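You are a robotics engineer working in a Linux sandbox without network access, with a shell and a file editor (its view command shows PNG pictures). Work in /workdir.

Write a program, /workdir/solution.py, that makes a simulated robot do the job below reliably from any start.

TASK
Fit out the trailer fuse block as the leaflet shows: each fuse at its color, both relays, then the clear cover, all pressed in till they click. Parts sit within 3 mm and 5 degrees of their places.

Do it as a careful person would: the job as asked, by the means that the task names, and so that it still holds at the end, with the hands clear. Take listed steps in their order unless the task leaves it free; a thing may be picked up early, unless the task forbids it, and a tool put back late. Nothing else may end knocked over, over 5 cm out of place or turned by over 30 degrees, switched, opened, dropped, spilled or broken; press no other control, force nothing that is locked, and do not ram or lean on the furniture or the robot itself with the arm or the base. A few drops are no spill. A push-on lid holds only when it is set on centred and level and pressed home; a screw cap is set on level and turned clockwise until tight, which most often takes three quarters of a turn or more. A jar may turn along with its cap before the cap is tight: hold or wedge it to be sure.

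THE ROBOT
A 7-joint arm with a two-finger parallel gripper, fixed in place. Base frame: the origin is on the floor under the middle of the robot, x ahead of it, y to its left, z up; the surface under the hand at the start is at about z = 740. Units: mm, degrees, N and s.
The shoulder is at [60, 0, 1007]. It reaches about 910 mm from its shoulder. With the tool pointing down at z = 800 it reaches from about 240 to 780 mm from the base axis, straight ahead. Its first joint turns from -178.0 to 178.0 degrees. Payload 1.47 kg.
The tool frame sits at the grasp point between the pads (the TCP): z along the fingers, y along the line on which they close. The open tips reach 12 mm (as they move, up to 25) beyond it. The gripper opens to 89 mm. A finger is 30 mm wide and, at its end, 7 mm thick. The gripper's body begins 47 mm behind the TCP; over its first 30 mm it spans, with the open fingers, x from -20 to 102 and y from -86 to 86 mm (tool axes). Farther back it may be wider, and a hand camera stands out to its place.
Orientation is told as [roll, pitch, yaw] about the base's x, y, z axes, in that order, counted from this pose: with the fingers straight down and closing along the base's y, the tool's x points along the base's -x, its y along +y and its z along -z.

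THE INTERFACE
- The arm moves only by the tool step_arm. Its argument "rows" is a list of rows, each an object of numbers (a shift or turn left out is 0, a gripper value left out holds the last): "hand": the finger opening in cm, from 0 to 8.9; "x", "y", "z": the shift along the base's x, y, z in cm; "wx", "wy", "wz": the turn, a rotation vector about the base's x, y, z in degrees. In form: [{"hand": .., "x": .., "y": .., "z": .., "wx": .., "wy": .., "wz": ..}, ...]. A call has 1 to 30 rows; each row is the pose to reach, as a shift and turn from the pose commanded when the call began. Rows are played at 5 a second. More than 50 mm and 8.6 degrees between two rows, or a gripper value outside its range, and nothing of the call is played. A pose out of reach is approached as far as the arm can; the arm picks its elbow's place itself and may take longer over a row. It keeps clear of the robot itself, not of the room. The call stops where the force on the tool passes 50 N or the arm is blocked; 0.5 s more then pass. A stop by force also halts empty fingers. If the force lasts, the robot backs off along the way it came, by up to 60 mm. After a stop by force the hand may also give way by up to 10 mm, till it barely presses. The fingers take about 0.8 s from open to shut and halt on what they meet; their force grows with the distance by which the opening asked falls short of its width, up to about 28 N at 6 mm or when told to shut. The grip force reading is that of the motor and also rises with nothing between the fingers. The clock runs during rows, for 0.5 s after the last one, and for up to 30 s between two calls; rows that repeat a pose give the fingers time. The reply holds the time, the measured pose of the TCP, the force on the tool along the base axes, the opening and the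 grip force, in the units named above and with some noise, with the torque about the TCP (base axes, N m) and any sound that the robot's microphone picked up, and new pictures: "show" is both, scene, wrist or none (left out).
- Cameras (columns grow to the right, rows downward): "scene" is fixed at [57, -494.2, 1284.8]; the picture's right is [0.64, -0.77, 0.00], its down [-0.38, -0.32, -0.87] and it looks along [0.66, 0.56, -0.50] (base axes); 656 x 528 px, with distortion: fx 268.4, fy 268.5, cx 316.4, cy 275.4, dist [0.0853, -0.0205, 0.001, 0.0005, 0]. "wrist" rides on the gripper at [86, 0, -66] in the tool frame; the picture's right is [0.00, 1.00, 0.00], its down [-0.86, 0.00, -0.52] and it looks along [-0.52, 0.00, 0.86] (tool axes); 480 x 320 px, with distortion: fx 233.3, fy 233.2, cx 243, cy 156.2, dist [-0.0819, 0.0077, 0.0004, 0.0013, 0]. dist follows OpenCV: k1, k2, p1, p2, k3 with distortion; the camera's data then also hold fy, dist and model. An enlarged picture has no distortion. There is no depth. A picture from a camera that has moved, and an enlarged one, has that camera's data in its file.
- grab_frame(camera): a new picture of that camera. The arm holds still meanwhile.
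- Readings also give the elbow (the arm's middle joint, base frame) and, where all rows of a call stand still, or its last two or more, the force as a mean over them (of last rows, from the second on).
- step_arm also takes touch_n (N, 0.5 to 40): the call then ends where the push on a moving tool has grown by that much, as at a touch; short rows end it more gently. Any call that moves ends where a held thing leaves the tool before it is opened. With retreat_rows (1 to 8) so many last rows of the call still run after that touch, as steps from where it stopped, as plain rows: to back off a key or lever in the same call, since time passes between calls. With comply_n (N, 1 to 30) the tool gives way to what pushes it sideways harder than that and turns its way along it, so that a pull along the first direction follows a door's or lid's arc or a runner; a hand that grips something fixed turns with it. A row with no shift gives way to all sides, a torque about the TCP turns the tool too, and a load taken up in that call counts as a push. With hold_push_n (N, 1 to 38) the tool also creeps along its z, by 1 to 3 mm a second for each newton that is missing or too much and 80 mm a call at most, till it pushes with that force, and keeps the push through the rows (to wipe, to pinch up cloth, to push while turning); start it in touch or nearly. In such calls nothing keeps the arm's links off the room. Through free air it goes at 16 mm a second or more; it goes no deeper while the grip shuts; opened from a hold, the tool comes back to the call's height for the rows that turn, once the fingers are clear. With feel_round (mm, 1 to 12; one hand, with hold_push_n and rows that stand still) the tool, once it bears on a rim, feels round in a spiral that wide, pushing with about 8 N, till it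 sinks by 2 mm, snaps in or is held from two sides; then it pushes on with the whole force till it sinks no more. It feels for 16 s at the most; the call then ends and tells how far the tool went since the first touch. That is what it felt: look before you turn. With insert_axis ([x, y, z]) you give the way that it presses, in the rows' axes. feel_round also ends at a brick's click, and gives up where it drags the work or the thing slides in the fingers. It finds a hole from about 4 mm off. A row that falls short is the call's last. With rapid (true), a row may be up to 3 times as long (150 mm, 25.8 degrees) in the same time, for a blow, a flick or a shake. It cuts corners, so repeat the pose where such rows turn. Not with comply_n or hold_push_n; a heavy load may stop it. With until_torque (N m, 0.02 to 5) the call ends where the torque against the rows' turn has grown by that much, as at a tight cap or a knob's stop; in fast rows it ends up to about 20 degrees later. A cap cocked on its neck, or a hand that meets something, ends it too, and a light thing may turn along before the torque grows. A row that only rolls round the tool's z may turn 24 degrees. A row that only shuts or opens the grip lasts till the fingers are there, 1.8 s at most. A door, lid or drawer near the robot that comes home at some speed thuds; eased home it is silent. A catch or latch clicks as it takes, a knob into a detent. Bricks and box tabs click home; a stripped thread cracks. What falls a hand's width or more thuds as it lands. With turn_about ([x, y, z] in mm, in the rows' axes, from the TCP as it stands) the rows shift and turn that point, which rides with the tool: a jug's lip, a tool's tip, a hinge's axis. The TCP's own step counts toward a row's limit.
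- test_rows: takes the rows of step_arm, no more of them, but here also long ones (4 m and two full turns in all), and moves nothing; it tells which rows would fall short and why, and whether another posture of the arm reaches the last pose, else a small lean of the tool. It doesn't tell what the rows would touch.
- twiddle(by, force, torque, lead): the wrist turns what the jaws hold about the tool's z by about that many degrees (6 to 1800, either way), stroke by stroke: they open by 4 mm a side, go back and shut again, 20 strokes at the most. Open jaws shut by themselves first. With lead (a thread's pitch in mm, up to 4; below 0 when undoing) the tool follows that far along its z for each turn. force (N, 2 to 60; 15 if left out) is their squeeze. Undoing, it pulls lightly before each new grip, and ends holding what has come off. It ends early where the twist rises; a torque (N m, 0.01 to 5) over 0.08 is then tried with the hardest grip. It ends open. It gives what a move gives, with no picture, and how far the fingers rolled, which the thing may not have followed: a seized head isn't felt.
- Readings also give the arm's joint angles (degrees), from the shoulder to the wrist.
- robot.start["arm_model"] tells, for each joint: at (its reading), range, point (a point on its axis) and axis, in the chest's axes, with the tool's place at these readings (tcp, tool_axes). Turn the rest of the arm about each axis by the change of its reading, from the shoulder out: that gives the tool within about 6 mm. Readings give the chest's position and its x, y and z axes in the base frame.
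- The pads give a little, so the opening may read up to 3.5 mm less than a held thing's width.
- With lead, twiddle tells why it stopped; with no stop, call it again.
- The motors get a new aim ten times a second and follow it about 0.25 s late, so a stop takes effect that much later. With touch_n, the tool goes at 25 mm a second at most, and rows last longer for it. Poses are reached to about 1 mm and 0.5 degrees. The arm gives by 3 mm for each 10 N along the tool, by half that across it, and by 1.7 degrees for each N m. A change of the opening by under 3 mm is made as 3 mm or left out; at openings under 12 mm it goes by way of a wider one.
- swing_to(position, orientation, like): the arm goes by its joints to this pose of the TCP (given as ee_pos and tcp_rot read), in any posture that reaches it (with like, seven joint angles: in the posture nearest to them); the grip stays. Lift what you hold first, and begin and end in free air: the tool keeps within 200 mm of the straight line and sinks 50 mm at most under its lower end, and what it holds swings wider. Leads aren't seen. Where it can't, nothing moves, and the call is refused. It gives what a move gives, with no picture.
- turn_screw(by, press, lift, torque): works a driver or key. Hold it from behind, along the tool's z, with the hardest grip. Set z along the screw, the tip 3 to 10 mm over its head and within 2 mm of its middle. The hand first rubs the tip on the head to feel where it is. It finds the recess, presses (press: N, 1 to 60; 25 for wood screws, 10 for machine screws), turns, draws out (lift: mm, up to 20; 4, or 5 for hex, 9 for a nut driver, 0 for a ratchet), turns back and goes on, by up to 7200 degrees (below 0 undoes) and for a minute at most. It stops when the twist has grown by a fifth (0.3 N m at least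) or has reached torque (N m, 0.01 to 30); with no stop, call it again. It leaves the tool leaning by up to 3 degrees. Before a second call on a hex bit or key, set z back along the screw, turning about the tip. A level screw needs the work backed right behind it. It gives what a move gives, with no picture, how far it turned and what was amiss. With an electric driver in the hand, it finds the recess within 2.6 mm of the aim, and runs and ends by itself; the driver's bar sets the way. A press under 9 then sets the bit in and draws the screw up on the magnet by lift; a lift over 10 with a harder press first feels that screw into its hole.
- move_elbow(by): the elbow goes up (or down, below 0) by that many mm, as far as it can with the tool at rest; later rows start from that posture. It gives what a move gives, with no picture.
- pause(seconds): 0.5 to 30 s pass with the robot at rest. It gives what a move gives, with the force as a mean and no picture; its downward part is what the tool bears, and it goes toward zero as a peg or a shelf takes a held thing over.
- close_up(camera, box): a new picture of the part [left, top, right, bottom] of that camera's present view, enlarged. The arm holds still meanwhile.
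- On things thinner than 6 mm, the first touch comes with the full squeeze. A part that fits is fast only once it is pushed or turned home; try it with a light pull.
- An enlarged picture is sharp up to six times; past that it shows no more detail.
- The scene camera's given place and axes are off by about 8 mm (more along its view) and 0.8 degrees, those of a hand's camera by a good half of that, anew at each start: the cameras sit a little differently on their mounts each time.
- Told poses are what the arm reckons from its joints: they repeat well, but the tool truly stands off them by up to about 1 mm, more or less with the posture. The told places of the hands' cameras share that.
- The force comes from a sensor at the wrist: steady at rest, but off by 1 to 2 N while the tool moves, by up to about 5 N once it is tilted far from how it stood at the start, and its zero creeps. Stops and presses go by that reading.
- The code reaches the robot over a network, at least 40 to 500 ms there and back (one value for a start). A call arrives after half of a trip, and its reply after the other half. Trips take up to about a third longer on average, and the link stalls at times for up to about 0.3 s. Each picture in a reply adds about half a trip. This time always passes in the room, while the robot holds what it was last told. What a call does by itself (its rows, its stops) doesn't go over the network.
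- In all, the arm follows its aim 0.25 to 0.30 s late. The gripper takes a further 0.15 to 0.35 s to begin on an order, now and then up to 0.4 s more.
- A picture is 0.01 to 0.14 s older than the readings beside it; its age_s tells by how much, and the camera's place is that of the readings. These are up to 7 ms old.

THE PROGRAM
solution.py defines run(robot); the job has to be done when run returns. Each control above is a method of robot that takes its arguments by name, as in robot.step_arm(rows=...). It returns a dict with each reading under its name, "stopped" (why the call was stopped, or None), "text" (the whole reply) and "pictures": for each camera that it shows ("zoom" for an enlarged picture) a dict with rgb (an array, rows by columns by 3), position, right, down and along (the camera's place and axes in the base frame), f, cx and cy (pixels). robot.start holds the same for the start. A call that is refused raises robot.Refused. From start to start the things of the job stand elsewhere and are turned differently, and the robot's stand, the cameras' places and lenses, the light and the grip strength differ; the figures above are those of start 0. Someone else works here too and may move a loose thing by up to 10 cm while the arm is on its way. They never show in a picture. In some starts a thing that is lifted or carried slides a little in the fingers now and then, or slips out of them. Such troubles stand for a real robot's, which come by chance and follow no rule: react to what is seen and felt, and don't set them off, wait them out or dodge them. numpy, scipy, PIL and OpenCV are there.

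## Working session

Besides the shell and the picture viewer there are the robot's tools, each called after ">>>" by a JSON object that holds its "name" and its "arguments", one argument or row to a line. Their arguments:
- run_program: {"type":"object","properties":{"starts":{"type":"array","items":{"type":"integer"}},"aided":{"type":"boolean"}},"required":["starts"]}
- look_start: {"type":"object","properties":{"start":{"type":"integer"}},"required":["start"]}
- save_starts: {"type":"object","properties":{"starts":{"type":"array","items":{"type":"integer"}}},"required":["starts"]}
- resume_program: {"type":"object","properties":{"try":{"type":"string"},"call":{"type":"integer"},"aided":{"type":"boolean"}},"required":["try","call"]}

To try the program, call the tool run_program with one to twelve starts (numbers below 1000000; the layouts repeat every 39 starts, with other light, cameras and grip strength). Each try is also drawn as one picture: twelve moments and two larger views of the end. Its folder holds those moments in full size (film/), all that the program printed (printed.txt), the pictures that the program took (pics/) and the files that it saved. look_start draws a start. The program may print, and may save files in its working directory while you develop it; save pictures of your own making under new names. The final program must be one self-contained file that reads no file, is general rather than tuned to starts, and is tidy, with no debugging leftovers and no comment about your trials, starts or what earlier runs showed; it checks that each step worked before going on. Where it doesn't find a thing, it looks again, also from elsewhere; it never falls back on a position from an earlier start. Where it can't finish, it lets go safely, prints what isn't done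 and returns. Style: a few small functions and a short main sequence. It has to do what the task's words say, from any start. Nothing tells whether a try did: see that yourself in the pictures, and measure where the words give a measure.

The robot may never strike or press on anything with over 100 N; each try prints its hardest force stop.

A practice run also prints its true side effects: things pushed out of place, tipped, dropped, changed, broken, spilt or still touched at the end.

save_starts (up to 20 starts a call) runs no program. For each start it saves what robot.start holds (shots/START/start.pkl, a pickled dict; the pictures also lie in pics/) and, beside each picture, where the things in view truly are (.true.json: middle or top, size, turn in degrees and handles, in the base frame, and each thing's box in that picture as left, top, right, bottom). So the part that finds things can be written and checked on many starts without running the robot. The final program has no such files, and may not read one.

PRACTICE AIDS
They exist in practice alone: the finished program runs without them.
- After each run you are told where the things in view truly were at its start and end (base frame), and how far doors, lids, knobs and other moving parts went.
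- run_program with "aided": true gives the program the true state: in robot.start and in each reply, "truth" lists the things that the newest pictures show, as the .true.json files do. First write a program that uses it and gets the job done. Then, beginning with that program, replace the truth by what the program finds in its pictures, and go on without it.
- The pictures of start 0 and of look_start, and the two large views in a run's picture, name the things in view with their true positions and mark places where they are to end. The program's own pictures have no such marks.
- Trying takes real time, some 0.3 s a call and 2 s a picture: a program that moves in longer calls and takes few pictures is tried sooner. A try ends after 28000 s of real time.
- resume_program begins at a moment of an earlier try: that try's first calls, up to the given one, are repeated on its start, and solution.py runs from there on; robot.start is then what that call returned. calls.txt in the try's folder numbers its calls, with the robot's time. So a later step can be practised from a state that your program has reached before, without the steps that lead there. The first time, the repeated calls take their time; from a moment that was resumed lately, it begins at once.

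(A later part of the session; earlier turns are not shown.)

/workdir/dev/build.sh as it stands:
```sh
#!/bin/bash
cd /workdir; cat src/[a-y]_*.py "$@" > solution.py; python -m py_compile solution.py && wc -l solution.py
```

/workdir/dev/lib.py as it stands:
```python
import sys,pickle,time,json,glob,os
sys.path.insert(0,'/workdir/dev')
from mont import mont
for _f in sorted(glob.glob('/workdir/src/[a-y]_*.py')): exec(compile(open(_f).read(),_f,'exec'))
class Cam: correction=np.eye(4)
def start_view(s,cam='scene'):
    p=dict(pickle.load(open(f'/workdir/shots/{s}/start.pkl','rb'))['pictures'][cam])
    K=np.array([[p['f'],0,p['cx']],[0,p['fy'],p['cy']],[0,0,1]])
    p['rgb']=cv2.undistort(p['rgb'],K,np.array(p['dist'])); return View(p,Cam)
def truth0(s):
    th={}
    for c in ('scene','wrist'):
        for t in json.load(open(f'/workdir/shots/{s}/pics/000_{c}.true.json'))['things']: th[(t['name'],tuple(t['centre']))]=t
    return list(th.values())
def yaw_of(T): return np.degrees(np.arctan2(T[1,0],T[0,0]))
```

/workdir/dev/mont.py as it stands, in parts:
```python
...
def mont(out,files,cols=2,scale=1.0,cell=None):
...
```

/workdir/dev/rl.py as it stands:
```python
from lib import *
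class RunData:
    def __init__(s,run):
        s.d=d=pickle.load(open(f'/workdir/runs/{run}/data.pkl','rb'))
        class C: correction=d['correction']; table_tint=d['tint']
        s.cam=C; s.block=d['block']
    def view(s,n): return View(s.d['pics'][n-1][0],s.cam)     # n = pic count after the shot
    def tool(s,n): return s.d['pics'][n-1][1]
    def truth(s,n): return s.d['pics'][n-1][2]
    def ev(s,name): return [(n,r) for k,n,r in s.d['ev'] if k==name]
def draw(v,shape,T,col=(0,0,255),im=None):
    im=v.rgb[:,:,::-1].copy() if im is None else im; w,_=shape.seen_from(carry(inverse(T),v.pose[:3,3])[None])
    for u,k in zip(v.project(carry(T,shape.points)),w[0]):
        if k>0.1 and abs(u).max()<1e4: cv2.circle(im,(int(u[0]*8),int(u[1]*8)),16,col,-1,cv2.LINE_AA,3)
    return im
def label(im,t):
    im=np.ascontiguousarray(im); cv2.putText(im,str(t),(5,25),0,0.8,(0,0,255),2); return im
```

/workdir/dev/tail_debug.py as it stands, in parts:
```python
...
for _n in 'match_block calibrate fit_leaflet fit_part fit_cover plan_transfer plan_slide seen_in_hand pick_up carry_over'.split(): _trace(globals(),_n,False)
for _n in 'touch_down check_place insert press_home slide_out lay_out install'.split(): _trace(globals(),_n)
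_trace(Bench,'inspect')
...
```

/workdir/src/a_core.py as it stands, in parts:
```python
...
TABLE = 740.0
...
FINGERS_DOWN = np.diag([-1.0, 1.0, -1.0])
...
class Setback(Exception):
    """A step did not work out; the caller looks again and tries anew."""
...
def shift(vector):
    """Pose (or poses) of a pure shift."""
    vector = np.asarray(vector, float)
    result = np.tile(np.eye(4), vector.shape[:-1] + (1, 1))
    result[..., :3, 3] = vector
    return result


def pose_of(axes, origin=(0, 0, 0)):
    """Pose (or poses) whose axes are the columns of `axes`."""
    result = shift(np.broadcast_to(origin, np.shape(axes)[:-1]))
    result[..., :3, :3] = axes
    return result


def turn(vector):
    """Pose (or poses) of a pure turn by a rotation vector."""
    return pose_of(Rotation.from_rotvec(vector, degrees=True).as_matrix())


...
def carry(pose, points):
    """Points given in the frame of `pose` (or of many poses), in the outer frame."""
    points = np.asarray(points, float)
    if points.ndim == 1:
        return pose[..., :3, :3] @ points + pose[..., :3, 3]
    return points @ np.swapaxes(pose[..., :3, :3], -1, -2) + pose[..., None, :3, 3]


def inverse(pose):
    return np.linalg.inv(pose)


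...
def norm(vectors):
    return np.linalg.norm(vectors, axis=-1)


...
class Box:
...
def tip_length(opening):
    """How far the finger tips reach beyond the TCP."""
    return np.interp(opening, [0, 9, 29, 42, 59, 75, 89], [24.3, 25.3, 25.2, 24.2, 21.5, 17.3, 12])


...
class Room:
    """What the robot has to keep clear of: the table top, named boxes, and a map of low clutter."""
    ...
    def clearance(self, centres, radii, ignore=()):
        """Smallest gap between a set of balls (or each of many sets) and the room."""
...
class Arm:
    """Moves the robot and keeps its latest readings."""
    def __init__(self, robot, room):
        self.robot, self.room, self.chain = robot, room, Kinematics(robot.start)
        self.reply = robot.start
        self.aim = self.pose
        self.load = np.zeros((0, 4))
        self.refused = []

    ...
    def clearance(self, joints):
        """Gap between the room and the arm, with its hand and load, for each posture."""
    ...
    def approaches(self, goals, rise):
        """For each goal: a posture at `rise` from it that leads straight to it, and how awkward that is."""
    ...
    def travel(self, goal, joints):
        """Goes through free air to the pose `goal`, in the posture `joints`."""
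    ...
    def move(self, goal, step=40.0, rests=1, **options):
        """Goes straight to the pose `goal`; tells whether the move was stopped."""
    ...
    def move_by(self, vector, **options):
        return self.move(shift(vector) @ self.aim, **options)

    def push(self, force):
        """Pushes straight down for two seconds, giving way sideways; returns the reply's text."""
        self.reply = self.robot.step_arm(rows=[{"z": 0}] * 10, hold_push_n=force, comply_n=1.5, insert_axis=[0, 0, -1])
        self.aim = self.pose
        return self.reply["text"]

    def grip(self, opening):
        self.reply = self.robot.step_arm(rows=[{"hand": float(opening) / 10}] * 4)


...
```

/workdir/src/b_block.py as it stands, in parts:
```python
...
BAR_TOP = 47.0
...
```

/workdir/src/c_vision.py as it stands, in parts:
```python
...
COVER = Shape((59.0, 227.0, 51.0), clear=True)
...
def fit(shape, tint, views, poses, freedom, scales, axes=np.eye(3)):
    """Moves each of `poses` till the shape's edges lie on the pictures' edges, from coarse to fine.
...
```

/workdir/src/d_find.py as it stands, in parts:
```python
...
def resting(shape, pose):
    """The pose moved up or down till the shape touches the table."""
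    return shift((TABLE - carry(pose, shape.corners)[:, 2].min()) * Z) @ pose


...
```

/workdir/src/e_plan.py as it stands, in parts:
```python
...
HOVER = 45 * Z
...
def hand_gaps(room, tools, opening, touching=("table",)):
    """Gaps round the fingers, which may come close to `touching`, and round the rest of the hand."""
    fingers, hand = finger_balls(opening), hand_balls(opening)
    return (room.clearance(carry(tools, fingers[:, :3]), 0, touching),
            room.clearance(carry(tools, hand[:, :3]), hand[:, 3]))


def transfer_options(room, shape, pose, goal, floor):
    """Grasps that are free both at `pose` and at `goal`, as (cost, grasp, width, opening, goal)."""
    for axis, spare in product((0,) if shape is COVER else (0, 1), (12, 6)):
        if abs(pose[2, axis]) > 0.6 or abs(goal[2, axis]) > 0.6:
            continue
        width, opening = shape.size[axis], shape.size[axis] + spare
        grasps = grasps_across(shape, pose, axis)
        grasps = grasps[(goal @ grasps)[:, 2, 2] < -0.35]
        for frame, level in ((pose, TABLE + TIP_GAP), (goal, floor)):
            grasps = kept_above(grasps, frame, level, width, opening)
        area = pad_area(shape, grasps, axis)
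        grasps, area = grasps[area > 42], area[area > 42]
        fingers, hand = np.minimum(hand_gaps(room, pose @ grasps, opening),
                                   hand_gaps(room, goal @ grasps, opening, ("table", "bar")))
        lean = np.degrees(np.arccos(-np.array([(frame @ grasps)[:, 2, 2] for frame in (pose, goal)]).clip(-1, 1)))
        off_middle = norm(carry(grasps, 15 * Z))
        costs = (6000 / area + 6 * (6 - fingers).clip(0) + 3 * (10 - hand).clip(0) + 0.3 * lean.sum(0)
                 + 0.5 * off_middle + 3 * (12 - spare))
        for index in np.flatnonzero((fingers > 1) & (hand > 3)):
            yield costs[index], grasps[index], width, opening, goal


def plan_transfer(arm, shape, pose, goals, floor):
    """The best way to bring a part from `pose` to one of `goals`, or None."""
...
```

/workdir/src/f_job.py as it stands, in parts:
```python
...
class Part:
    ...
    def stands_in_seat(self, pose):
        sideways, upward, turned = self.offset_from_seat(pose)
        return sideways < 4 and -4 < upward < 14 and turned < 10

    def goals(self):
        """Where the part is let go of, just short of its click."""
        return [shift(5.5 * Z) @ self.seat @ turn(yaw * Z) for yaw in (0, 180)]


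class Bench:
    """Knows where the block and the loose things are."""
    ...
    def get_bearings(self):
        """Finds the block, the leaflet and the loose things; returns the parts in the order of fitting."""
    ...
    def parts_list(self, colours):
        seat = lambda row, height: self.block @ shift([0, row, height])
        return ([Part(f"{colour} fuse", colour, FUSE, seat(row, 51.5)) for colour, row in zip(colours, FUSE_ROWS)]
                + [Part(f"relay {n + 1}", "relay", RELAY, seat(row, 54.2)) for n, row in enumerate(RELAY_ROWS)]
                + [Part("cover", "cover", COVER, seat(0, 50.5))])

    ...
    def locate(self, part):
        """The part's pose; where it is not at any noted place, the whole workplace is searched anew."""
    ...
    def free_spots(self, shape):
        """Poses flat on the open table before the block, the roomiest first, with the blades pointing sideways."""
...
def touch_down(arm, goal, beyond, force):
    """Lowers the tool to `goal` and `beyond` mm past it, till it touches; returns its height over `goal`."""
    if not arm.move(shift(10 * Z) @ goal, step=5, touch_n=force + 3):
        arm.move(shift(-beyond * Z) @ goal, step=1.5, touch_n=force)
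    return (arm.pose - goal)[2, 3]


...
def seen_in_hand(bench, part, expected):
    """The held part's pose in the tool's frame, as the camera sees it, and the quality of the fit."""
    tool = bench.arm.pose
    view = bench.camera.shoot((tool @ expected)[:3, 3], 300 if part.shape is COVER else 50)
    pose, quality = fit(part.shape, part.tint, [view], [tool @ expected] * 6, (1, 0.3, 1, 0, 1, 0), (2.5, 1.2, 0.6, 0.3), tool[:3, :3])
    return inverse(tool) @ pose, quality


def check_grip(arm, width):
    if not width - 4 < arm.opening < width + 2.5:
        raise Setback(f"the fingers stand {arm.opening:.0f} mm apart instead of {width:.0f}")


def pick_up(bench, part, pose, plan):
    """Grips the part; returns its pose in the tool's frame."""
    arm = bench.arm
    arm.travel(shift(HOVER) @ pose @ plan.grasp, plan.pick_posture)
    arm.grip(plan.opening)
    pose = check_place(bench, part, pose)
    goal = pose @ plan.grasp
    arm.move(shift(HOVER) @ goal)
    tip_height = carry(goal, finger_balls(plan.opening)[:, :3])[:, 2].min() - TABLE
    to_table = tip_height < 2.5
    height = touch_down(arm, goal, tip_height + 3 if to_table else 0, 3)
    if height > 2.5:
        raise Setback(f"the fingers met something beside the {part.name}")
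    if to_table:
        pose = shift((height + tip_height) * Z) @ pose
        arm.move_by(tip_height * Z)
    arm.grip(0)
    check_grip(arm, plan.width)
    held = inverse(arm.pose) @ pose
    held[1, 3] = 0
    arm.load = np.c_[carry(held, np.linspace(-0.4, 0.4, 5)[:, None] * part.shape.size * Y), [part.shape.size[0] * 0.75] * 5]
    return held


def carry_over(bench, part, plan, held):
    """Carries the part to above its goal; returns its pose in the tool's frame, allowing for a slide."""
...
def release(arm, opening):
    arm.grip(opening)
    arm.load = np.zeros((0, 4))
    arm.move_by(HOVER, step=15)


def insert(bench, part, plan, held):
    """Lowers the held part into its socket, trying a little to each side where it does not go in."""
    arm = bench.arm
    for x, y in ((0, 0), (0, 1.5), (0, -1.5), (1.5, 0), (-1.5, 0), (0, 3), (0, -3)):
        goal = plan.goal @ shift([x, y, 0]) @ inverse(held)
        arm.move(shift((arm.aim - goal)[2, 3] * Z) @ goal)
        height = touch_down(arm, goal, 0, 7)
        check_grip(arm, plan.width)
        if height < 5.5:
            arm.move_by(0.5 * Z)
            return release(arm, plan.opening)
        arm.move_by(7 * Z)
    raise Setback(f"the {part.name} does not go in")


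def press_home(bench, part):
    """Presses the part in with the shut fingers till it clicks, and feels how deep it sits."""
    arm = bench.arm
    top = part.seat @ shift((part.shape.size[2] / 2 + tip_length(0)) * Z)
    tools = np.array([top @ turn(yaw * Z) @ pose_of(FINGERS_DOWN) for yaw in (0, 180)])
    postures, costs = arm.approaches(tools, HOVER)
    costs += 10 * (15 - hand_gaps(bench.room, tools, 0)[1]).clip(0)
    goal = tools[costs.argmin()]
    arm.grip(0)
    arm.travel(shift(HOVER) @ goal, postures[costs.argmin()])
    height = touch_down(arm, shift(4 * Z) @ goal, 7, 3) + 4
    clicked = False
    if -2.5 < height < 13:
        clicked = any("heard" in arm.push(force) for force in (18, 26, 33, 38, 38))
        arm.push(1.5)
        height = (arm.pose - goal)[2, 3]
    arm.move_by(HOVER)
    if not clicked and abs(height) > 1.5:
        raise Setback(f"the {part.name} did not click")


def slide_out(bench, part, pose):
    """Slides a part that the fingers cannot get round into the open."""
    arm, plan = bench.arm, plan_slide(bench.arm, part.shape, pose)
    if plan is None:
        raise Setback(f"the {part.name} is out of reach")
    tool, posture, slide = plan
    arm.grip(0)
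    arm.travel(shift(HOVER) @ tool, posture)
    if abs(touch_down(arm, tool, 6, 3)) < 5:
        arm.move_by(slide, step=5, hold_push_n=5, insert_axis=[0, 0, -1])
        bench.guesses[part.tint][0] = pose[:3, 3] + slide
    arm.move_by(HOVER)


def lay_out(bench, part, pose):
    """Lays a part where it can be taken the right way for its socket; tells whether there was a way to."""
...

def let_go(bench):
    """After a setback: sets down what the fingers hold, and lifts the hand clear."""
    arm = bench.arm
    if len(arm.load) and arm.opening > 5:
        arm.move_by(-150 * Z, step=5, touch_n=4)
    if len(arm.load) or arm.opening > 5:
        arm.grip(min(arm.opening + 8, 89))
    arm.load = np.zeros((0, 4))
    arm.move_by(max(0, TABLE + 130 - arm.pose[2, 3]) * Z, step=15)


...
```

View /workdir/runs/015_start0/film.png

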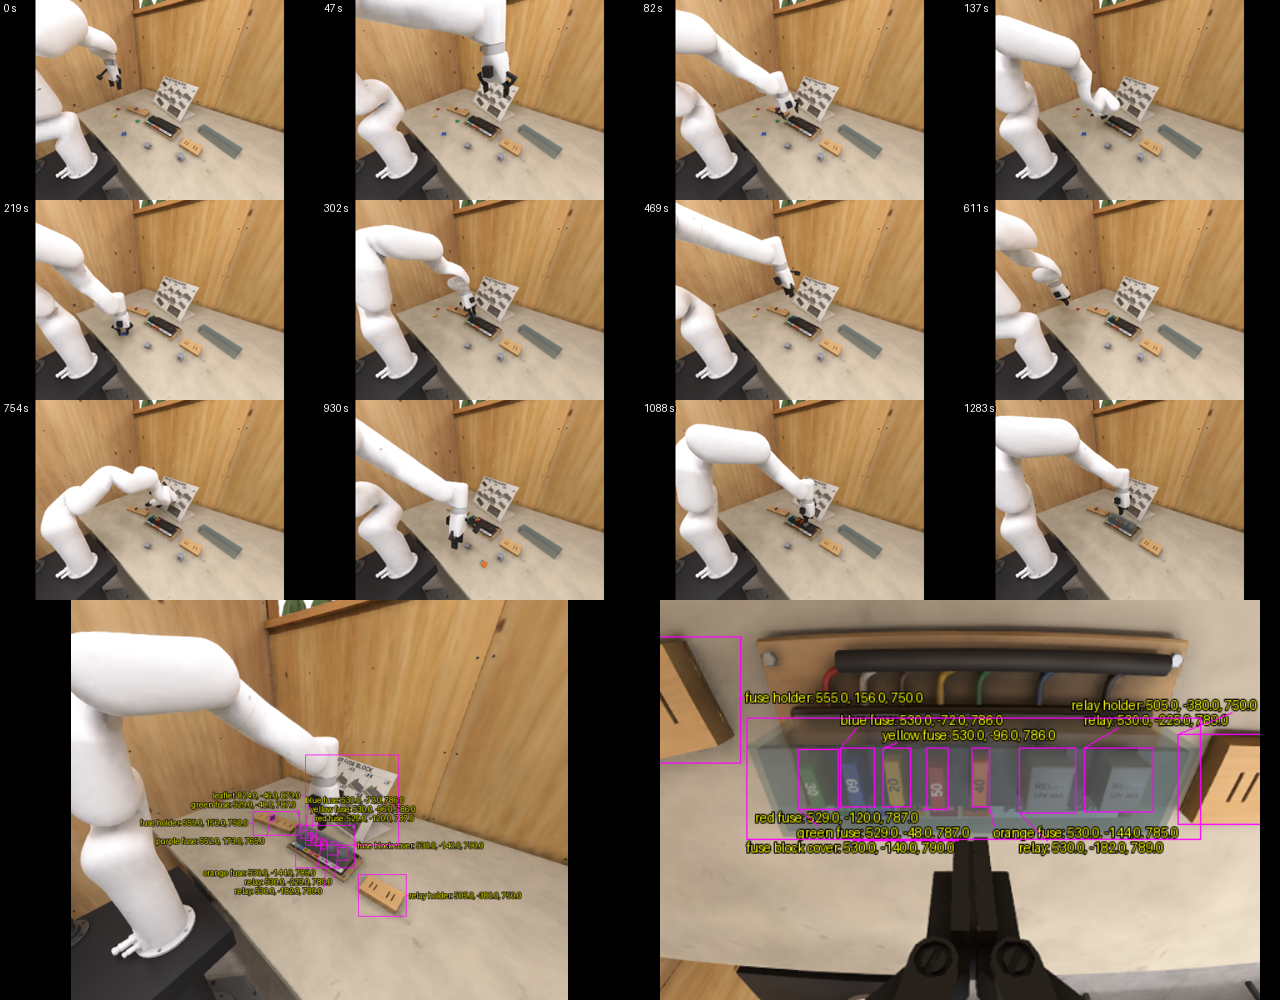

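```bash
cd /workdir && cat > dev/lg.sh <<'E'
#!/bin/bash
# lg.sh run [from [to]] : events only, compact
awk -v a="${2:-^}" -v b="${3:-zzzz}" '$0~a{f=1} f&&$0~b{print;exit} f' /workdir/runs/$1/log.txt | grep -v -E '^    \.|^(seen_in|fit_part|match_b|carry_over|SNAP)' | sed -E 's/ cpu [0-9.]+\]/]/; s/T\(grasp.*-> None/ok/; s/ goal P\([^)]*\)//; s/^(touch_down|check_place [a-z0-9 ]*) P\([^)]*\)/\1/; s/\[pic /[p/; s/ call / c/; s/\.0([],])/\1/g; s/, /,/g' | cut -c1-${W:-170}
E
cat > dev/calls.sh <<'E'
#!/bin/bash
awk -v a=$2 -v b=$3 '/^    \. /{ if ($2>=a && $2<=b) print }' /workdir/runs/$1/log.txt | sed -E "s/^    \. //; s/stopped in row ([0-9]+): the force on the tool changed[^']*/touch@\1/; s/'insert_axis': \[0, 0, -1\]//; s/, /,/g; s/\[-?[0-9]+(,-?[0-9]+){6}\]//; s/'//g; s/step_ //" | cut -c1-${W:-200}
E
chmod +x dev/*.sh; dev/lg.sh 015_start0 | grep -v -E '^(plan_transfer -> None|check_place|pick_up ->)'
```

```text
calibrate -> (P([530.7,-138.5,740] r[0,0,0]),(green,blue,yellow,red)) [p13 c63]
fit_leaflet -> (,0.86) [p13 c63]
inspect green fuse [459.1,52.9,755] -> P([458.7,49.4,744.5] r[89,-18,-18]) [p17 c76]
plan_transfer -> T(grasp [0,9.2,-0.4] z[0,-0.53,-0.85] w29 o41 q[-26,11,5,146,77,60,-153] q[5,13,5,122,-39,58,-55]) [p17 c76]
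touch_down 4.29 3 -> -0.87 [p18 c86]
touch_down 0 7 -> 2.80 [p20 c100]
insert green fuse ok [p20 c103]
touch_down 7 3 -> 5.00 [p20 c107]
press_home green fuse -> None [p20 c111]
install green fuse -> True [p20 c111]
inspect blue fuse [310.4,20.4,755] -> P([306.5,15.6,744.5] r[82,-33,-38]) [p24 c127]
plan_transfer -> T(grasp [0,-1.8,0.1] z[0,-1,-0.03] w29 o41 q[4,-26,0,170,-1,39,-40] q[19,-1,1,147,3,33,-73]) [p24 c127]
plan_transfer -> T(grasp [0,10.1,-2.2] z[0,-0.41,-0.91] w29 o41 q[-19,19,4,139,67,72,-158] q[-5,10,8,124,-33,52,-65]) [p24 c127]
touch_down 5.32 3 -> -2.48 [p25 c135]
touch_down 4 3 -> 0.91 [p27 c146]
lay_out blue fuse P([306.5,15.6,744.5] r[82,-33,-38]) -> True [p27 c148]
inspect blue fuse [420,131.2,744.4] -> P([421.1,130.5,744.5] r[0,127,-127]) [p31 c162]
plan_transfer -> T(grasp [-0,-10.1,-2.2] z[-0,0.41,-0.91] w29 o41 q[-19,20,4,139,67,72,-158] q[-5,10,8,124,-33,52,-65]) [p31 c162]
touch_down 4.17 3 -> -0.65 [p32 c169]
touch_down 0 7 -> 11.46 [p34 c183]
touch_down 0 7 -> 12.16 [p34 c187]
touch_down 0 7 -> 11.86 [p34 c191]
touch_down 0 7 -> 12.06 [p34 c195]
touch_down 0 7 -> 13.56 [p34 c199]
touch_down 0 7 -> 13.26 [p34 c203]
touch_down 0 7 -> 13.16 [p34 c207]
insert !! the blue fuse does not go in
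inspect blue fuse [421.1,130.5,744.5] -> None [p35 c215]
inspect blue fuse [525.4,-93.9,755] -> P([532.9,-97.9,791.5] r[90,1,1]) [p45 c250]
plan_transfer -> T(grasp [-0,11.8,-2.2] z[0,-0.41,-0.91] w29 o41 q[-51,43,19,92,37,92,-138] q[-5,10,8,124,-33,52,-65]) [p45 c250]
touch_down 0 3 -> 0.54 [p46 c258]
touch_down 0 7 -> 14.42 [p48 c269]
touch_down 0 7 -> 14.62 [p48 c272]
touch_down 0 7 -> 14.52 [p48 c275]
touch_down 0 7 -> 14.72 [p48 c278]
touch_down 0 7 -> 14.42 [p48 c282]
touch_down 0 7 -> 13.62 [p48 c286]
touch_down 0 7 -> 14.42 [p48 c290]
insert !! the blue fuse does not go in
inspect blue fuse [532.9,-97.9,791.5] -> P([531.8,-72.4,801.9] r[0,0,1]) [p52 c308]
touch_down 7 3 -> 5.60 [p52 c313]
press_home blue fuse -> None [p52 c316]
install blue fuse -> True [p52 c316]
inspect yellow fuse [379.7,261.3,755] -> P([377.7,262.6,744.5] r[48,-95,-95]) [p56 c330]
plan_transfer -> T(grasp [-0,10.1,-2.2] z[0,-0.41,-0.91] w29 o41 q[75,25,-4,130,-63,74,155] q[-16,17,-8,114,28,62,51]) [p56 c330]
touch_down 4.18 3 -> -1.25 [p57 c341]
touch_down 0 7 -> 2.29 [p59 c356]
insert yellow fuse ok [p59 c359]
touch_down 7 3 -> 2.80 [p59 c363]
press_home yellow fuse -> None [p59 c367]
install yellow fuse -> True [p59 c367]
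inspect red fuse [457.7,337.6,755] -> P([457.1,340.5,744.5] r[-72,-64,64]) [p63 c381]
plan_transfer -> T(grasp [0,-10.1,-2.2] z[0,0.41,-0.91] w29 o41 q[55,24,7,132,-100,62,153] q[-18,19,-8,111,27,64,49]) [p63 c381]
touch_down 4.18 3 -> -1.15 [p64 c393]
touch_down 0 7 -> 1.58 [p66 c407]
insert red fuse ok [p66 c410]
touch_down 7 3 -> 2.80 [p66 c414]
press_home red fuse -> None [p66 c418]
install red fuse -> True [p66 c418]
inspect orange fuse [613.1,115.1,755] -> P([614.4,113.7,744.5] r[90,8,8]) [p70 c431]
lay_out orange fuse P([614.4,113.7,744.5] r[90,8,8]) -> False [p70 c431]
plan_slide -> (P([614.4,113.7,773.2] r[90,156,0]),[11.3,28.4,0.3,104.2,-0.2,47.4,-108.3],[29.5,5.2,0]) [p70 c431]
touch_down 6 3 -> -0.00 [p70 c436]
slide_out orange fuse P([614.4,113.7,744.5] r[90,8,8]) -> None [p70 c438]
inspect orange fuse [644,118.9,744.5] -> P([642.7,119.1,744.5] r[90,8,8]) [p74 c452]
plan_transfer -> T(grasp [-0,9.7,-1.3] z[-0,-0.47,-0.88] w29 o41 q[-12,53,3,78,55,84,-134] q[-11,11,7,125,-40,50,-67]) [p74 c452]
touch_down 4.23 3 -> -0.57 [p75 c459]
touch_down 0 7 -> 12.30 [p77 c472]
touch_down 0 7 -> 12.40 [p77 c476]
touch_down 0 7 -> 12.70 [p77 c480]
touch_down 0 7 -> 13.80 [p77 c484]
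touch_down 0 7 -> 13.10 [p77 c488]
touch_down 0 7 -> 13.80 [p77 c492]
touch_down 0 7 -> 13.90 [p77 c496]
insert !! the orange fuse does not go in
inspect orange fuse [642.7,119.1,744.5] -> None [p78 c503]
inspect orange fuse [523.3,-178.5,755] -> P([529.9,-173.4,789.1] r[0,147,-104]) [p88 c537]
plan_transfer -> T(grasp [-0,-1.2,1.8] z[-0,0.97,0.23] w29 o41 q[-25,15,2,116,6,51,-117] q[-55,0,6,149,-23,23,-119]) [p88 c537]
plan_transfer -> T(grasp [-0,-10.1,-1.1] z[0,0.41,-0.91] w29 o41 q[-88,61,33,74,5,109,-145] q[-14,10,8,125,-35,48,-72]) [p88 c537]
touch_down 0 3 -> -0.40 [p89 c544]
touch_down 4 3 -> 0.35 [p91 c555]
lay_out orange fuse P([529.9,-173.4,789.1] r[0,147,-104]) -> True [p91 c557]
inspect orange fuse [321.3,-319.1,744.4] -> P([322,-319.8,744.5] r[90,0,0]) [p95 c571]
plan_transfer -> T(grasp [0,9.7,-0.9] z[0,-0.47,-0.88] w29 o35 q[-89,57,34,79,3,105,-145] q[-24,23,-6,106,28,69,46]) [p95 c571]
touch_down 4.02 3 -> -0.27 [p96 c579]
touch_down 0 7 -> 3.41 [p98 c593]
insert orange fuse ok [p98 c596]
touch_down 7 3 -> 5.30 [p98 c600]
press_home orange fuse -> None [p98 c605]
install orange fuse -> True [p98 c605]
inspect relay 1 [407.1,-364.2,755] -> P([410,-365.8,752] r[65,76,76]) [p102 c618]
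plan_transfer -> T(grasp [-0,-5.5,2.8] z[-0,-0.93,-0.37] w30 o42 q[-34,30,-5,102,-15,64,-40] q[-49,53,8,74,40,105,-140]) [p102 c618]
touch_down 4.66 3 -> -1.91 [p103 c625]
touch_down 0 7 -> 5.47 [p105 c638]
insert relay 1 ok [p105 c641]
touch_down 7 3 -> 5.10 [p105 c649]
press_home relay 1 -> None [p105 c654]
install relay 1 -> True [p105 c654]
inspect relay 2 [338.9,-182.6,755] -> P([340.6,-180.4,752] r[21,-116,-116]) [p109 c673]
plan_transfer -> T(grasp [0,-5.5,2.8] z[-0,-0.93,-0.37] w30 o42 q[-29,-17,-3,167,-51,18,-94] q[-49,60,4,60,41,112,-138]) [p109 c673]
touch_down 4.66 3 -> -1.81 [p110 c683]
touch_down 0 7 -> 4.02 [p112 c698]
insert relay 2 ok [p112 c701]
touch_down 7 3 -> 5.00 [p112 c709]
press_home relay 2 -> None [p112 c715]
install relay 2 -> True [p112 c715]
fit_cover -> (P([652,-479.9,765.5] r[0,0,163]),0.63) [p116 c727]
inspect cover [651.3,-479.8,765.5] -> P([652,-479.9,765.5] r[0,0,163]) [p116 c727]
plan_transfer -> T(grasp [-0,7.1,-1] z[0,0.62,-0.79] w59 o71 q[-25,71,-10,37,-30,67,-90] q[-5,13,3,124,-51,54,-57]) [p116 c727]
touch_down 0 3 -> 0.52 [p117 c734]
touch_down 0 7 -> -0.30 [p119 c747]
insert cover ok [p119 c750]
touch_down 7 3 -> -3.40 [p119 c758]
press_home cover -> None [p119 c761]
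install cover -> True [p119 c761]
```

```bash
cd /workdir && dev/calls.sh 015_start0 107 112; dev/calls.sh 015_start0 313 317;  dev/calls.sh 015_start0 414 419; dev/calls.sh 015_start0 600 606; dev/calls.sh 015_start0 649 655; dev/calls.sh 015_start0 745 762; cd dev; cat > held.py <<'E'
from rl import *
def things(R,n):
    th=R.truth(n); return th['things'] if isinstance(th,dict) else th
if __name__=='__main__':
  R=RunData(sys.argv[1])
  ev=R.ev('seen_in_hand')
  for (n,r),(m,r2) in zip(ev[::2],ev[1::2]):
    o=[]
    for k in (n,m):
        T=R.tool(k); t=min(things(R,k),key=lambda t:norm(np.array(t['centre'])-carry(T,25*Z)))
        o.append(carry(inverse(T),t['centre']).round(1))
    print(n,m,t['name'],o[0],(o[1]-o[0]).round(1),'tilt',t['tilt'],'yaw',t['yaw'],t['centre'])
E
python3 held.py 015_start0
```

```text
107 {touch_n: 3} 165.2 [530.5,-46.7,835.6] [0.0,0.1,-179.9] F [-0.3,0.2,0.5] w 0.0  [touch@6]
108 {hold_push_n: 18,comply_n: 1.5,} 168.2 [531.3,-47.7,831.3] [0.1,0.0,-179.9] F [-2.8,0.2,17.6] w 0.0  
109 {hold_push_n: 26,comply_n: 1.5,} 171.2 [529.3,-47.7,827.2] [0.1,0.3,-180.0] F [-0.1,0.0,-0.1] w 0.0  [heard: snap,stopped in row 10: the force on the tool passed its limit at 50 N (the readings ar
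110 {hold_push_n: 1.5,comply_n: 1.5,} 174.0 [529.8,-47.7,827.1] [0.1,0.3,-180.0] F [-0.1,0.1,2.4] w 0.0  
111  175.5 [529.9,-47.5,871.5] [0.2,0.4,-180.0] F [0.0,0.1,-0.2] w 0.0  
112 swing  177.6 [448.6,44.2,945.6] [6.8,2.3,160.0] F [0.2,0.0,0.2] w 0.0  
313 {touch_n: 3} 494.6 [530.6,-70.4,836.2] [0.2,0.0,-179.8] F [0.2,0.6,0.8] w 0.0  [touch@6]
314 {hold_push_n: 18,comply_n: 1.5,} 497.4 [529.9,-69.7,827.1] [-0.1,0.6,-179.8] F [2.4,1.0,10.2] w 0.0  [heard: snap]
315 {hold_push_n: 1.5,comply_n: 1.5,} 500.4 [525.8,-69.8,827.3] [-0.2,-0.1,-179.8] F [0.5,1.0,1.1] w 0.0  
316  501.9 [526.3,-69.5,871.7] [-0.1,-0.1,-179.8] F [0.6,0.5,-0.2] w 0.0  
317 swing  504.3 [469.9,87.5,948.3] [-2.1,7.3,-146.1] F [0.4,0.4,0.0] w 0.0  
414 {touch_n: 3} 677.9 [531.1,-118.8,833.4] [-0.1,0.1,-179.9] F [0.4,0.6,0.4] w 0.0  [touch@8]
415 {hold_push_n: 18,comply_n: 1.5,} 680.8 [531.0,-118.7,831.2] [0.0,0.3,-179.9] F [-2.8,2.2,19.0] w 0.0  
416 {hold_push_n: 26,comply_n: 1.5,} 683.7 [530.2,-118.5,826.7] [0.0,0.1,-179.9] F [-1.9,0.9,26.9] w 0.0  [heard: snap]
417 {hold_push_n: 1.5,comply_n: 1.5,} 686.5 [525.5,-117.1,827.1] [-0.1,-0.7,-179.9] F [2.2,0.5,2.2] w 0.0  
418  688.0 [524.8,-116.9,871.1] [-0.1,-0.8,-179.9] F [0.6,0.4,0.1] w 0.0  
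419 swing  690.4 [550.6,100.4,997.1] [0.2,16.0,-168.1] F [0.8,0.7,0.6] w 0.0  
600 {touch_n: 3} 990.9 [531.3,-142.6,835.9] [0.1,0.1,-179.7] F [0.3,0.7,0.5] w 0.0  [touch@6]
601 {hold_push_n: 18,comply_n: 1.5,} 993.8 [531.8,-142.9,831.6] [-0.1,0.0,-179.7] F [-0.4,1.3,17.4] w 0.0  
602 {hold_push_n: 26,comply_n: 1.5,} 996.7 [531.1,-142.5,830.7] [0.1,0.6,-179.7] F [-1.2,1.0,26.1] w 0.0  
603 {hold_push_n: 33,comply_n: 1.5,} 999.5 [530.3,-142.5,826.6] [0.2,0.5,-179.7] F [-1.5,1.8,34.1] w 0.0  [heard: snap]
604 {hold_push_n: 1.5,comply_n: 1.5,} 1002.3 [524.6,-140.7,827.1] [-0.1,-0.6,-179.7] F [1.9,0.6,2.4] w 0.0  
605  1003.8 [523.9,-140.6,871.2] [-0.2,-0.7,-179.7] F [0.2,0.4,-0.2] w 0.0  
606 swing  1006.3 [363.6,-317.0,997.2] [0.3,16.3,133.8] F [0.5,0.9,0.3] w 0.0  
649 {touch_n: 3} 1080.0 [531.3,-180.4,841.1] [0.0,0.0,180.0] F [0.6,0.9,0.3] w 0.0  [touch@6]
650 {hold_push_n: 18,comply_n: 1.5,} 1082.9 [532.2,-180.3,836.9] [0.2,0.3,180.0] F [-1.6,1.3,18.0] w 0.0  
651 {hold_push_n: 26,comply_n: 1.5,} 1085.8 [531.3,-180.0,836.7] [0.3,1.0,180.0] F [0.7,0.7,23.9] w 0.0  
652 {hold_push_n: 33,comply_n: 1.5,} 1087.6 [530.1,-180.7,832.8] [-0.1,1.3,179.9] F [0.5,0.8,0.4] w 0.0  [heard: snap,stopped in row 6: the force on the tool passed its limit at 50 N (the readings are
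653 {hold_push_n: 1.5,comply_n: 1.5,} 1090.5 [530.6,-180.5,832.7] [-0.1,1.4,179.9] F [0.2,0.8,2.5] w 0.0  
654  1092.0 [530.1,-180.3,877.6] [-0.1,1.4,179.9] F [0.3,0.7,-0.1] w 0.0  
655 swing  1093.8 [399.5,-232.7,954.4] [-4.4,7.2,-163.0] F [0.5,1.0,0.4] w 0.0  
745  1249.3 [530.7,-130.7,860.3] [-0.1,-37.9,-90.0] F [0.3,0.5,-0.3] w 58.2  
746 {touch_n: 10} 1251.8 [530.9,-130.9,825.2] [-0.2,-37.9,-90.0] F [0.4,0.7,-0.4] w 58.2  
747 {touch_n: 7} 1254.3 [530.8,-130.8,815.3] [-0.1,-37.9,-90.0] F [0.2,0.6,-0.1] w 58.2  
748  1255.5 [530.7,-130.8,815.3] [-0.1,-37.9,-90.0] F [0.3,0.7,-0.1] w 58.2  
749  1257.7 [530.7,-130.8,815.3] [-0.1,-37.9,-90.0] F [0.0,0.4,0.5] w 70.7  
750  1259.3 [530.5,-130.6,860.5] [-0.1,-37.9,-90.0] F [0.4,0.4,0.3] w 70.7  
751  1261.8 [530.6,-130.7,860.4] [-0.1,-37.9,-90.0] F [0.7,0.4,0.2] w 0.0  
752 swing  1263.3 [516.1,-134.6,877.9] [7.1,-32.4,-115.9] F [0.2,0.4,0.2] w 0.0  
753 swing  1264.5 [529.5,-130.3,905.6] [12.4,-24.1,-131.0] F [0.4,0.5,-0.2] w 0.0  
754 swing  1265.6 [548.1,-130.1,926.3] [14.8,-15.7,-138.7] F [-0.2,0.6,0.3] w 0.0  
755 swing  1266.8 [552.4,-134.2,922.1] [11.7,-4.8,-153.5] F [0.3,1.0,-0.4] w 0.0  
756 swing  1269.0 [531.5,-138.2,885.9] [0.0,0.2,-179.8] F [0.7,0.8,0.1] w 0.0  
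757 {touch_n: 6} 1271.4 [531.0,-138.2,854.1] [-0.1,0.2,-179.8] F [0.7,0.8,0.4] w 0.0  
758 {touch_n: 3} 1274.6 [531.1,-138.1,840.9] [-0.1,0.2,-179.8] F [0.5,0.9,0.8] w 0.0  [touch@12]
759 {hold_push_n: 18,comply_n: 1.5,} 1277.5 [531.7,-138.2,839.1] [0.0,0.0,-179.8] F [-1.1,0.4,17.4] w 0.0  [heard: snap]
760 {hold_push_n: 1.5,comply_n: 1.5,} 1280.4 [528.3,-137.4,839.7] [-0.3,-0.8,-179.8] F [0.7,0.6,1.0] w 0.0  
761  1281.8 [528.2,-136.9,885.2] [-0.3,-0.8,-179.8] F [0.5,0.3,0.2] w 0.0  
762  1283.1 [528.1,-136.9,884.8] [-0.3,-0.8,-179.8] F [0.5,0.3,0.2] w 0.0  
19 20 green fuse [-5.  -0.7 33.6] [-0.2  0.4  1.1] tilt 0 yaw 90.0 [530.0, -47.0, 836.0]
26 27 blue fuse [ 5.4 -0.3 22.1] [-0.4  0.4  0.4] tilt 94 yaw -111.0 [420.0, 136.0, 790.0]
33 34 blue fuse [-7.8 -0.3 31.9] [-0.1  0.1  0.7] tilt 1 yaw 90.0 [530.0, -71.0, 836.0]
47 48 blue fuse [-10.5  -0.4  33. ] [-0.2 -0.1  0.7] tilt 0 yaw 90.0 [530.0, -72.0, 836.0]
58 59 yellow fuse [-6.4  0.2 33.3] [ 0.5  0.6 -0.4] tilt 0 yaw -90.0 [530.0, -96.0, 835.0]
65 66 red fuse [-6.8  1.  32.6] [ 1.2 -0.5 -0.4] tilt 0 yaw -90.0 [530.0, -120.0, 835.0]
76 77 orange fuse [-6.8 -0.  32.7] [ 0.5 -0.6  0.9] tilt 0 yaw 90.0 [530.0, -143.0, 836.0]
90 91 orange fuse [ 6.6 -0.6 24.1] [ 0.9 -0.1  0.2] tilt 89 yaw 70.0 [320.0, -314.0, 789.0]
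97 98 orange fuse [-6.2 -1.2 34.2] [0.9 1.6 0. ] tilt 0 yaw -90.0 [530.0, -144.0, 836.0]
104 105 relay [-11.7   0.8  22.6] [ 0.3 -1.7 -0.3] tilt 0 yaw -90.0 [530.0, -182.0, 838.0]
111 112 relay [-10.1  -0.5  22.9] [-0.9  0.5 -0.4] tilt 0 yaw -90.0 [531.0, -224.0, 838.0]
118 119 fuse block cover [ 3.9  0.5 21.2] [ 0.5 -1.   1.4] tilt 0 yaw 90.0 [530.0, -141.0, 840.0]
```

```bash
cd /workdir/dev; python3 -c "
from held import *
R=RunData('015_start0')
last={}
for n in range(20,len(R.d['pics'])+1):
    for t in things(R,n):
        if abs(t['centre'][0]-530)<4 and t['centre'][2]<800 and t['centre'][2]>770:
            k=t['name']+str(round(t['centre'][1]/40)); v=(t['centre'],t.get('tilt'),t['yaw'],t.get('foot_top_z'),t['size'])
            if last.get(k)!=v: print(n,t['name'],*v)
            last[k]=v
"
```

```text
21 green fuse [530.0, -48.0, 786.0] 0 90.0 [768.0, 803.0] [9.0, 29.0, 34.0]
35 green fuse [529.0, -48.0, 787.0] 4 90.0 [769.0, 805.0] [9.0, 29.0, 34.0]
35 blue fuse [532.0, -92.0, 790.0] 90 -151.0 [786.0, 795.0] [9.0, 29.0, 34.0]
47 blue fuse [533.0, -92.0, 791.0] 90 -145.0 [786.0, 795.0] [9.0, 29.0, 34.0]
49 blue fuse [531.0, -73.0, 795.0] 2 90.0 [778.0, 812.0] [9.0, 29.0, 34.0]
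53 blue fuse [530.0, -72.0, 786.0] 1 90.0 [768.0, 803.0] [9.0, 29.0, 34.0]
60 yellow fuse [530.0, -96.0, 786.0] 0 -90.0 [768.0, 803.0] [9.0, 29.0, 34.0]
67 red fuse [530.0, -120.0, 785.0] 0 -90.0 [768.0, 803.0] [9.0, 29.0, 34.0]
78 red fuse [529.0, -120.0, 787.0] 4 -90.0 [769.0, 805.0] [9.0, 29.0, 34.0]
78 orange fuse [529.0, -168.0, 791.0] 109 -90.0 [781.0, 800.0] [9.0, 29.0, 34.0]
90 orange fuse [530.0, -169.0, 791.0] 108 -90.0 [781.0, 800.0] [9.0, 29.0, 34.0]
99 orange fuse [530.0, -144.0, 785.0] 0 -90.0 [768.0, 803.0] [9.0, 29.0, 34.0]
106 relay [530.0, -182.0, 789.0] 1 -90.0 [770.0, 808.0] [24.0, 30.0, 38.0]
113 relay [530.0, -225.0, 789.0] 0 -90.0 [770.0, 808.0] [24.0, 30.0, 38.0]
```

```bash
cd /workdir/dev; python3 -c "
from held import *
R=RunData('015_start0')
ims=[label(R.view(n).rgb[:,:,::-1],n) for n in (117,118,119,103,104,105)]
mont('/workdir/pics/m.png',ims,3,1)
"
```

```text
(no output)
```

View /workdir/pics/m.png

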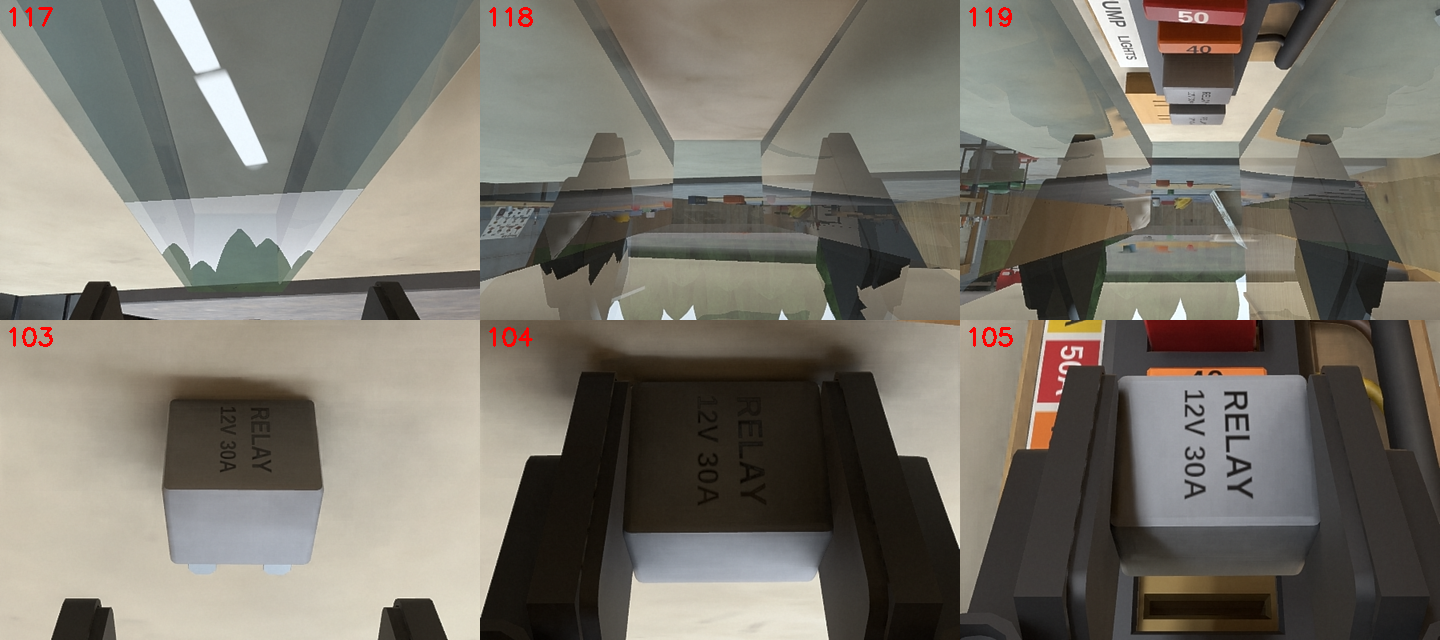

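```bash
cd /workdir
python3 - <<'E'
s=open('/workdir/src/e_plan.py').read()
s=s.replace("""        fingers, hand = np.minimum(hand_gaps(room, pose @ grasps, opening),
                                   hand_gaps(room, goal @ grasps, opening, ("table", "bar")))
""","""        fingers, hand = np.min([hand_gaps(room, pose @ grasps, opening),
                                *(hand_gaps(room, goal @ grasps, gap, ("table", "bar")) for gap in (width, opening))], 0)
""")
open('/workdir/src/e_plan.py','w').write(s)

s=open('/workdir/src/f_job.py').read()
s=s.replace("seat(row, 51.5)","seat(row, 52.0)").replace("seat(row, 54.2)","seat(row, 54.9)").replace("seat(0, 50.5)","seat(0, 50.0)")
s=s.replace("return [shift(5.5 * Z) @ self.seat @ turn(yaw * Z) for yaw in (0, 180)]","return [shift((2 if self.shape is COVER else 5) * Z) @ self.seat @ turn(yaw * Z) for yaw in (0, 180)]")
old=s[s.index("def insert(bench"):s.index("def slide_out")]
new='''def insert(bench, part, plan, held):
    """Lowers the held part into its socket, trying a little to each side where it does not go in."""
    arm = bench.arm
    along_pads = np.cross(Z, arm.aim[:3, 1])
    for offset in (0, 3, -3, 6, -6):
        goal = shift(offset * along_pads) @ plan.goal @ inverse(held)
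        arm.move(shift((arm.aim - goal)[2, 3] * Z) @ goal)
        height = touch_down(arm, goal, 0, 4)
        if 1 < height < 10:
            arm.move(shift(-4 * Z) @ goal, step=1.5, touch_n=13)
            height = (arm.pose - goal)[2, 3]
        check_grip(arm, plan.width)
        if height < 5:
            arm.move(shift((arm.pose - arm.aim)[2, 3] * Z) @ arm.aim)
            return release(arm, plan.opening)
        arm.move(shift(max(height + 5, 18) * Z) @ goal)
    raise Setback(f"the {part.name} does not go in")


def press_home(bench, part):
    """Presses the part in with the shut fingers till it clicks, and feels how deep it sits."""
    arm = bench.arm
    top = part.seat @ shift((part.shape.size[2] / 2 + tip_length(0)) * Z)
    tools = np.array([top @ turn(yaw * Z) @ pose_of(FINGERS_DOWN) for yaw in (0, 180)])
    postures, costs = arm.approaches(tools, HOVER)
    costs += 10 * (15 - hand_gaps(bench.room, tools, 0)[1]).clip(0)
    goal = tools[costs.argmin()]
    arm.grip(0)
    arm.travel(shift(HOVER) @ goal, postures[costs.argmin()])
    height = touch_down(arm, shift(4 * Z) @ goal, 7, 3) + 4
    clicked = False
    if -2.5 < height < 13:
        clicked = any("heard" in arm.push(force) for force in (18, 26, 33, 38, 38))
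        arm.push(1.5)
        height = (arm.pose - goal)[2, 3]
    arm.move_by(HOVER)
    if not clicked and abs(height) > 1.5:
        raise Setback(f"the {part.name} did not click")


'''
s=s.replace(old,new)
old=s[s.index("def let_go"):]
new='''def put_down(bench, part, held):
    """Sets the held part down at a free spot of the table, the way up that it was taken."""
    arm, shape = bench.arm, part.shape
    for spot in bench.free_spots(shape)[:12]:
        poses = np.array([resting(shape, pose_of((turn(yaw * Z) @ arm.taken_as)[:3, :3], spot[:3, 3])) for yaw in range(0, 360, 20)])
        tools = poses @ inverse(held)
        postures, costs = arm.approaches(tools, HOVER)
        gaps = np.min([*hand_gaps(bench.room, tools, arm.opening + 12),
                       bench.room.clearance(carry(poses, shape.points), 8, ("table",))], 0)
        costs = np.where(gaps > 3, costs, np.inf)
        if np.isfinite(costs.min()):
            arm.travel(shift(HOVER) @ tools[costs.argmin()], postures[costs.argmin()])
            touch_down(arm, tools[costs.argmin()], 8, 3)
            bench.guesses[part.tint].insert(0, poses[costs.argmin(), :3, 3])
            return


def let_go(bench, part):
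    """After a setback: sets down what the fingers hold, and lifts the hand clear."""
    arm = bench.arm
    if arm.held is not None and arm.opening > 5:
        arm.move_by(max(0, TABLE + 130 - arm.pose[2, 3]) * Z, step=10)
        try:
            put_down(bench, part, arm.held)
        except Setback as setback:
            print(f"{part.name}: {setback}")
        if not arm.reply["stopped"]:
            arm.move_by(-150 * Z, step=5, touch_n=4)
    if arm.opening > 3:
        arm.grip(min(arm.opening + 10, 89))
    arm.load, arm.held = np.zeros((0, 4)), None
    arm.move_by(max(0, TABLE + 130 - arm.pose[2, 3]) * Z, step=15)


def install(bench, part):
    """Brings one part into its socket and presses it home; tells whether that succeeded."""
    for _ in range(6):
        try:
            pose = bench.locate(part)
            if pose is None:
                return False
            if not part.stands_in_seat(pose):
                plan = plan_transfer(bench.arm, part.shape, pose, part.goals(), TABLE + BAR_TOP + 1.5)
                if plan is None:
                    if part.shape is COVER or not lay_out(bench, part, pose):
                        slide_out(bench, part, pose)
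                    continue
                insert(bench, part, plan, carry_over(bench, part, plan, pick_up(bench, part, pose, plan)))
                bench.guesses[part.tint][0] = part.seat[:3, 3]
            press_home(bench, part)
        except Setback as setback:
            print(f"{part.name}: {setback}")
            let_go(bench, part)
        else:
            bench.guesses[part.tint].pop(0)
            bench.room.boxes[part.name] = Box(part.seat, part.shape.size)
            bench.fitted.append(part.name)
            return True
    return False


def run(robot):
    bench = Bench(Arm(robot, Room()))
    parts = bench.get_bearings()
    missing = [part.name for part in parts if not install(bench, part)]
    print("Not done: " + ", ".join(missing) if missing else "The fuse block is fitted out.")
'''
s=s.replace(old,new)
s=s.replace("""    held[1, 3] = 0
""","""    held[1, 3] = 0
    arm.held, arm.taken_as = held, pose
""")
s=s.replace("""    arm.load = np.zeros((0, 4))
    arm.move_by(HOVER, step=15)""","""    arm.load, arm.held = np.zeros((0, 4)), None
    arm.move_by(HOVER, step=15)""")
s=s.replace("""    pose, quality = fit(part.shape, part.tint, [view], [tool @ expected] * 6,""","""    return expected, 1
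    pose, quality = fit(part.shape, part.tint, [view], [tool @ expected] * 6,""")
open('/workdir/src/f_job.py','w').write(s)
s=open('/workdir/src/a_core.py').read()
s=s.replace("        self.load = np.zeros((0, 4))\n","        self.load, self.held = np.zeros((0, 4)), None\n")
open('/workdir/src/a_core.py','w').write(s)
s=open('/workdir/dev/tail_debug.py').read()
s=s.replace("slide_out lay_out install","slide_out lay_out put_down install")
open('/workdir/dev/tail_debug.py','w').write(s)
E
dev/build.sh dev/tail_debug.py
```

```text
1311 solution.py
```

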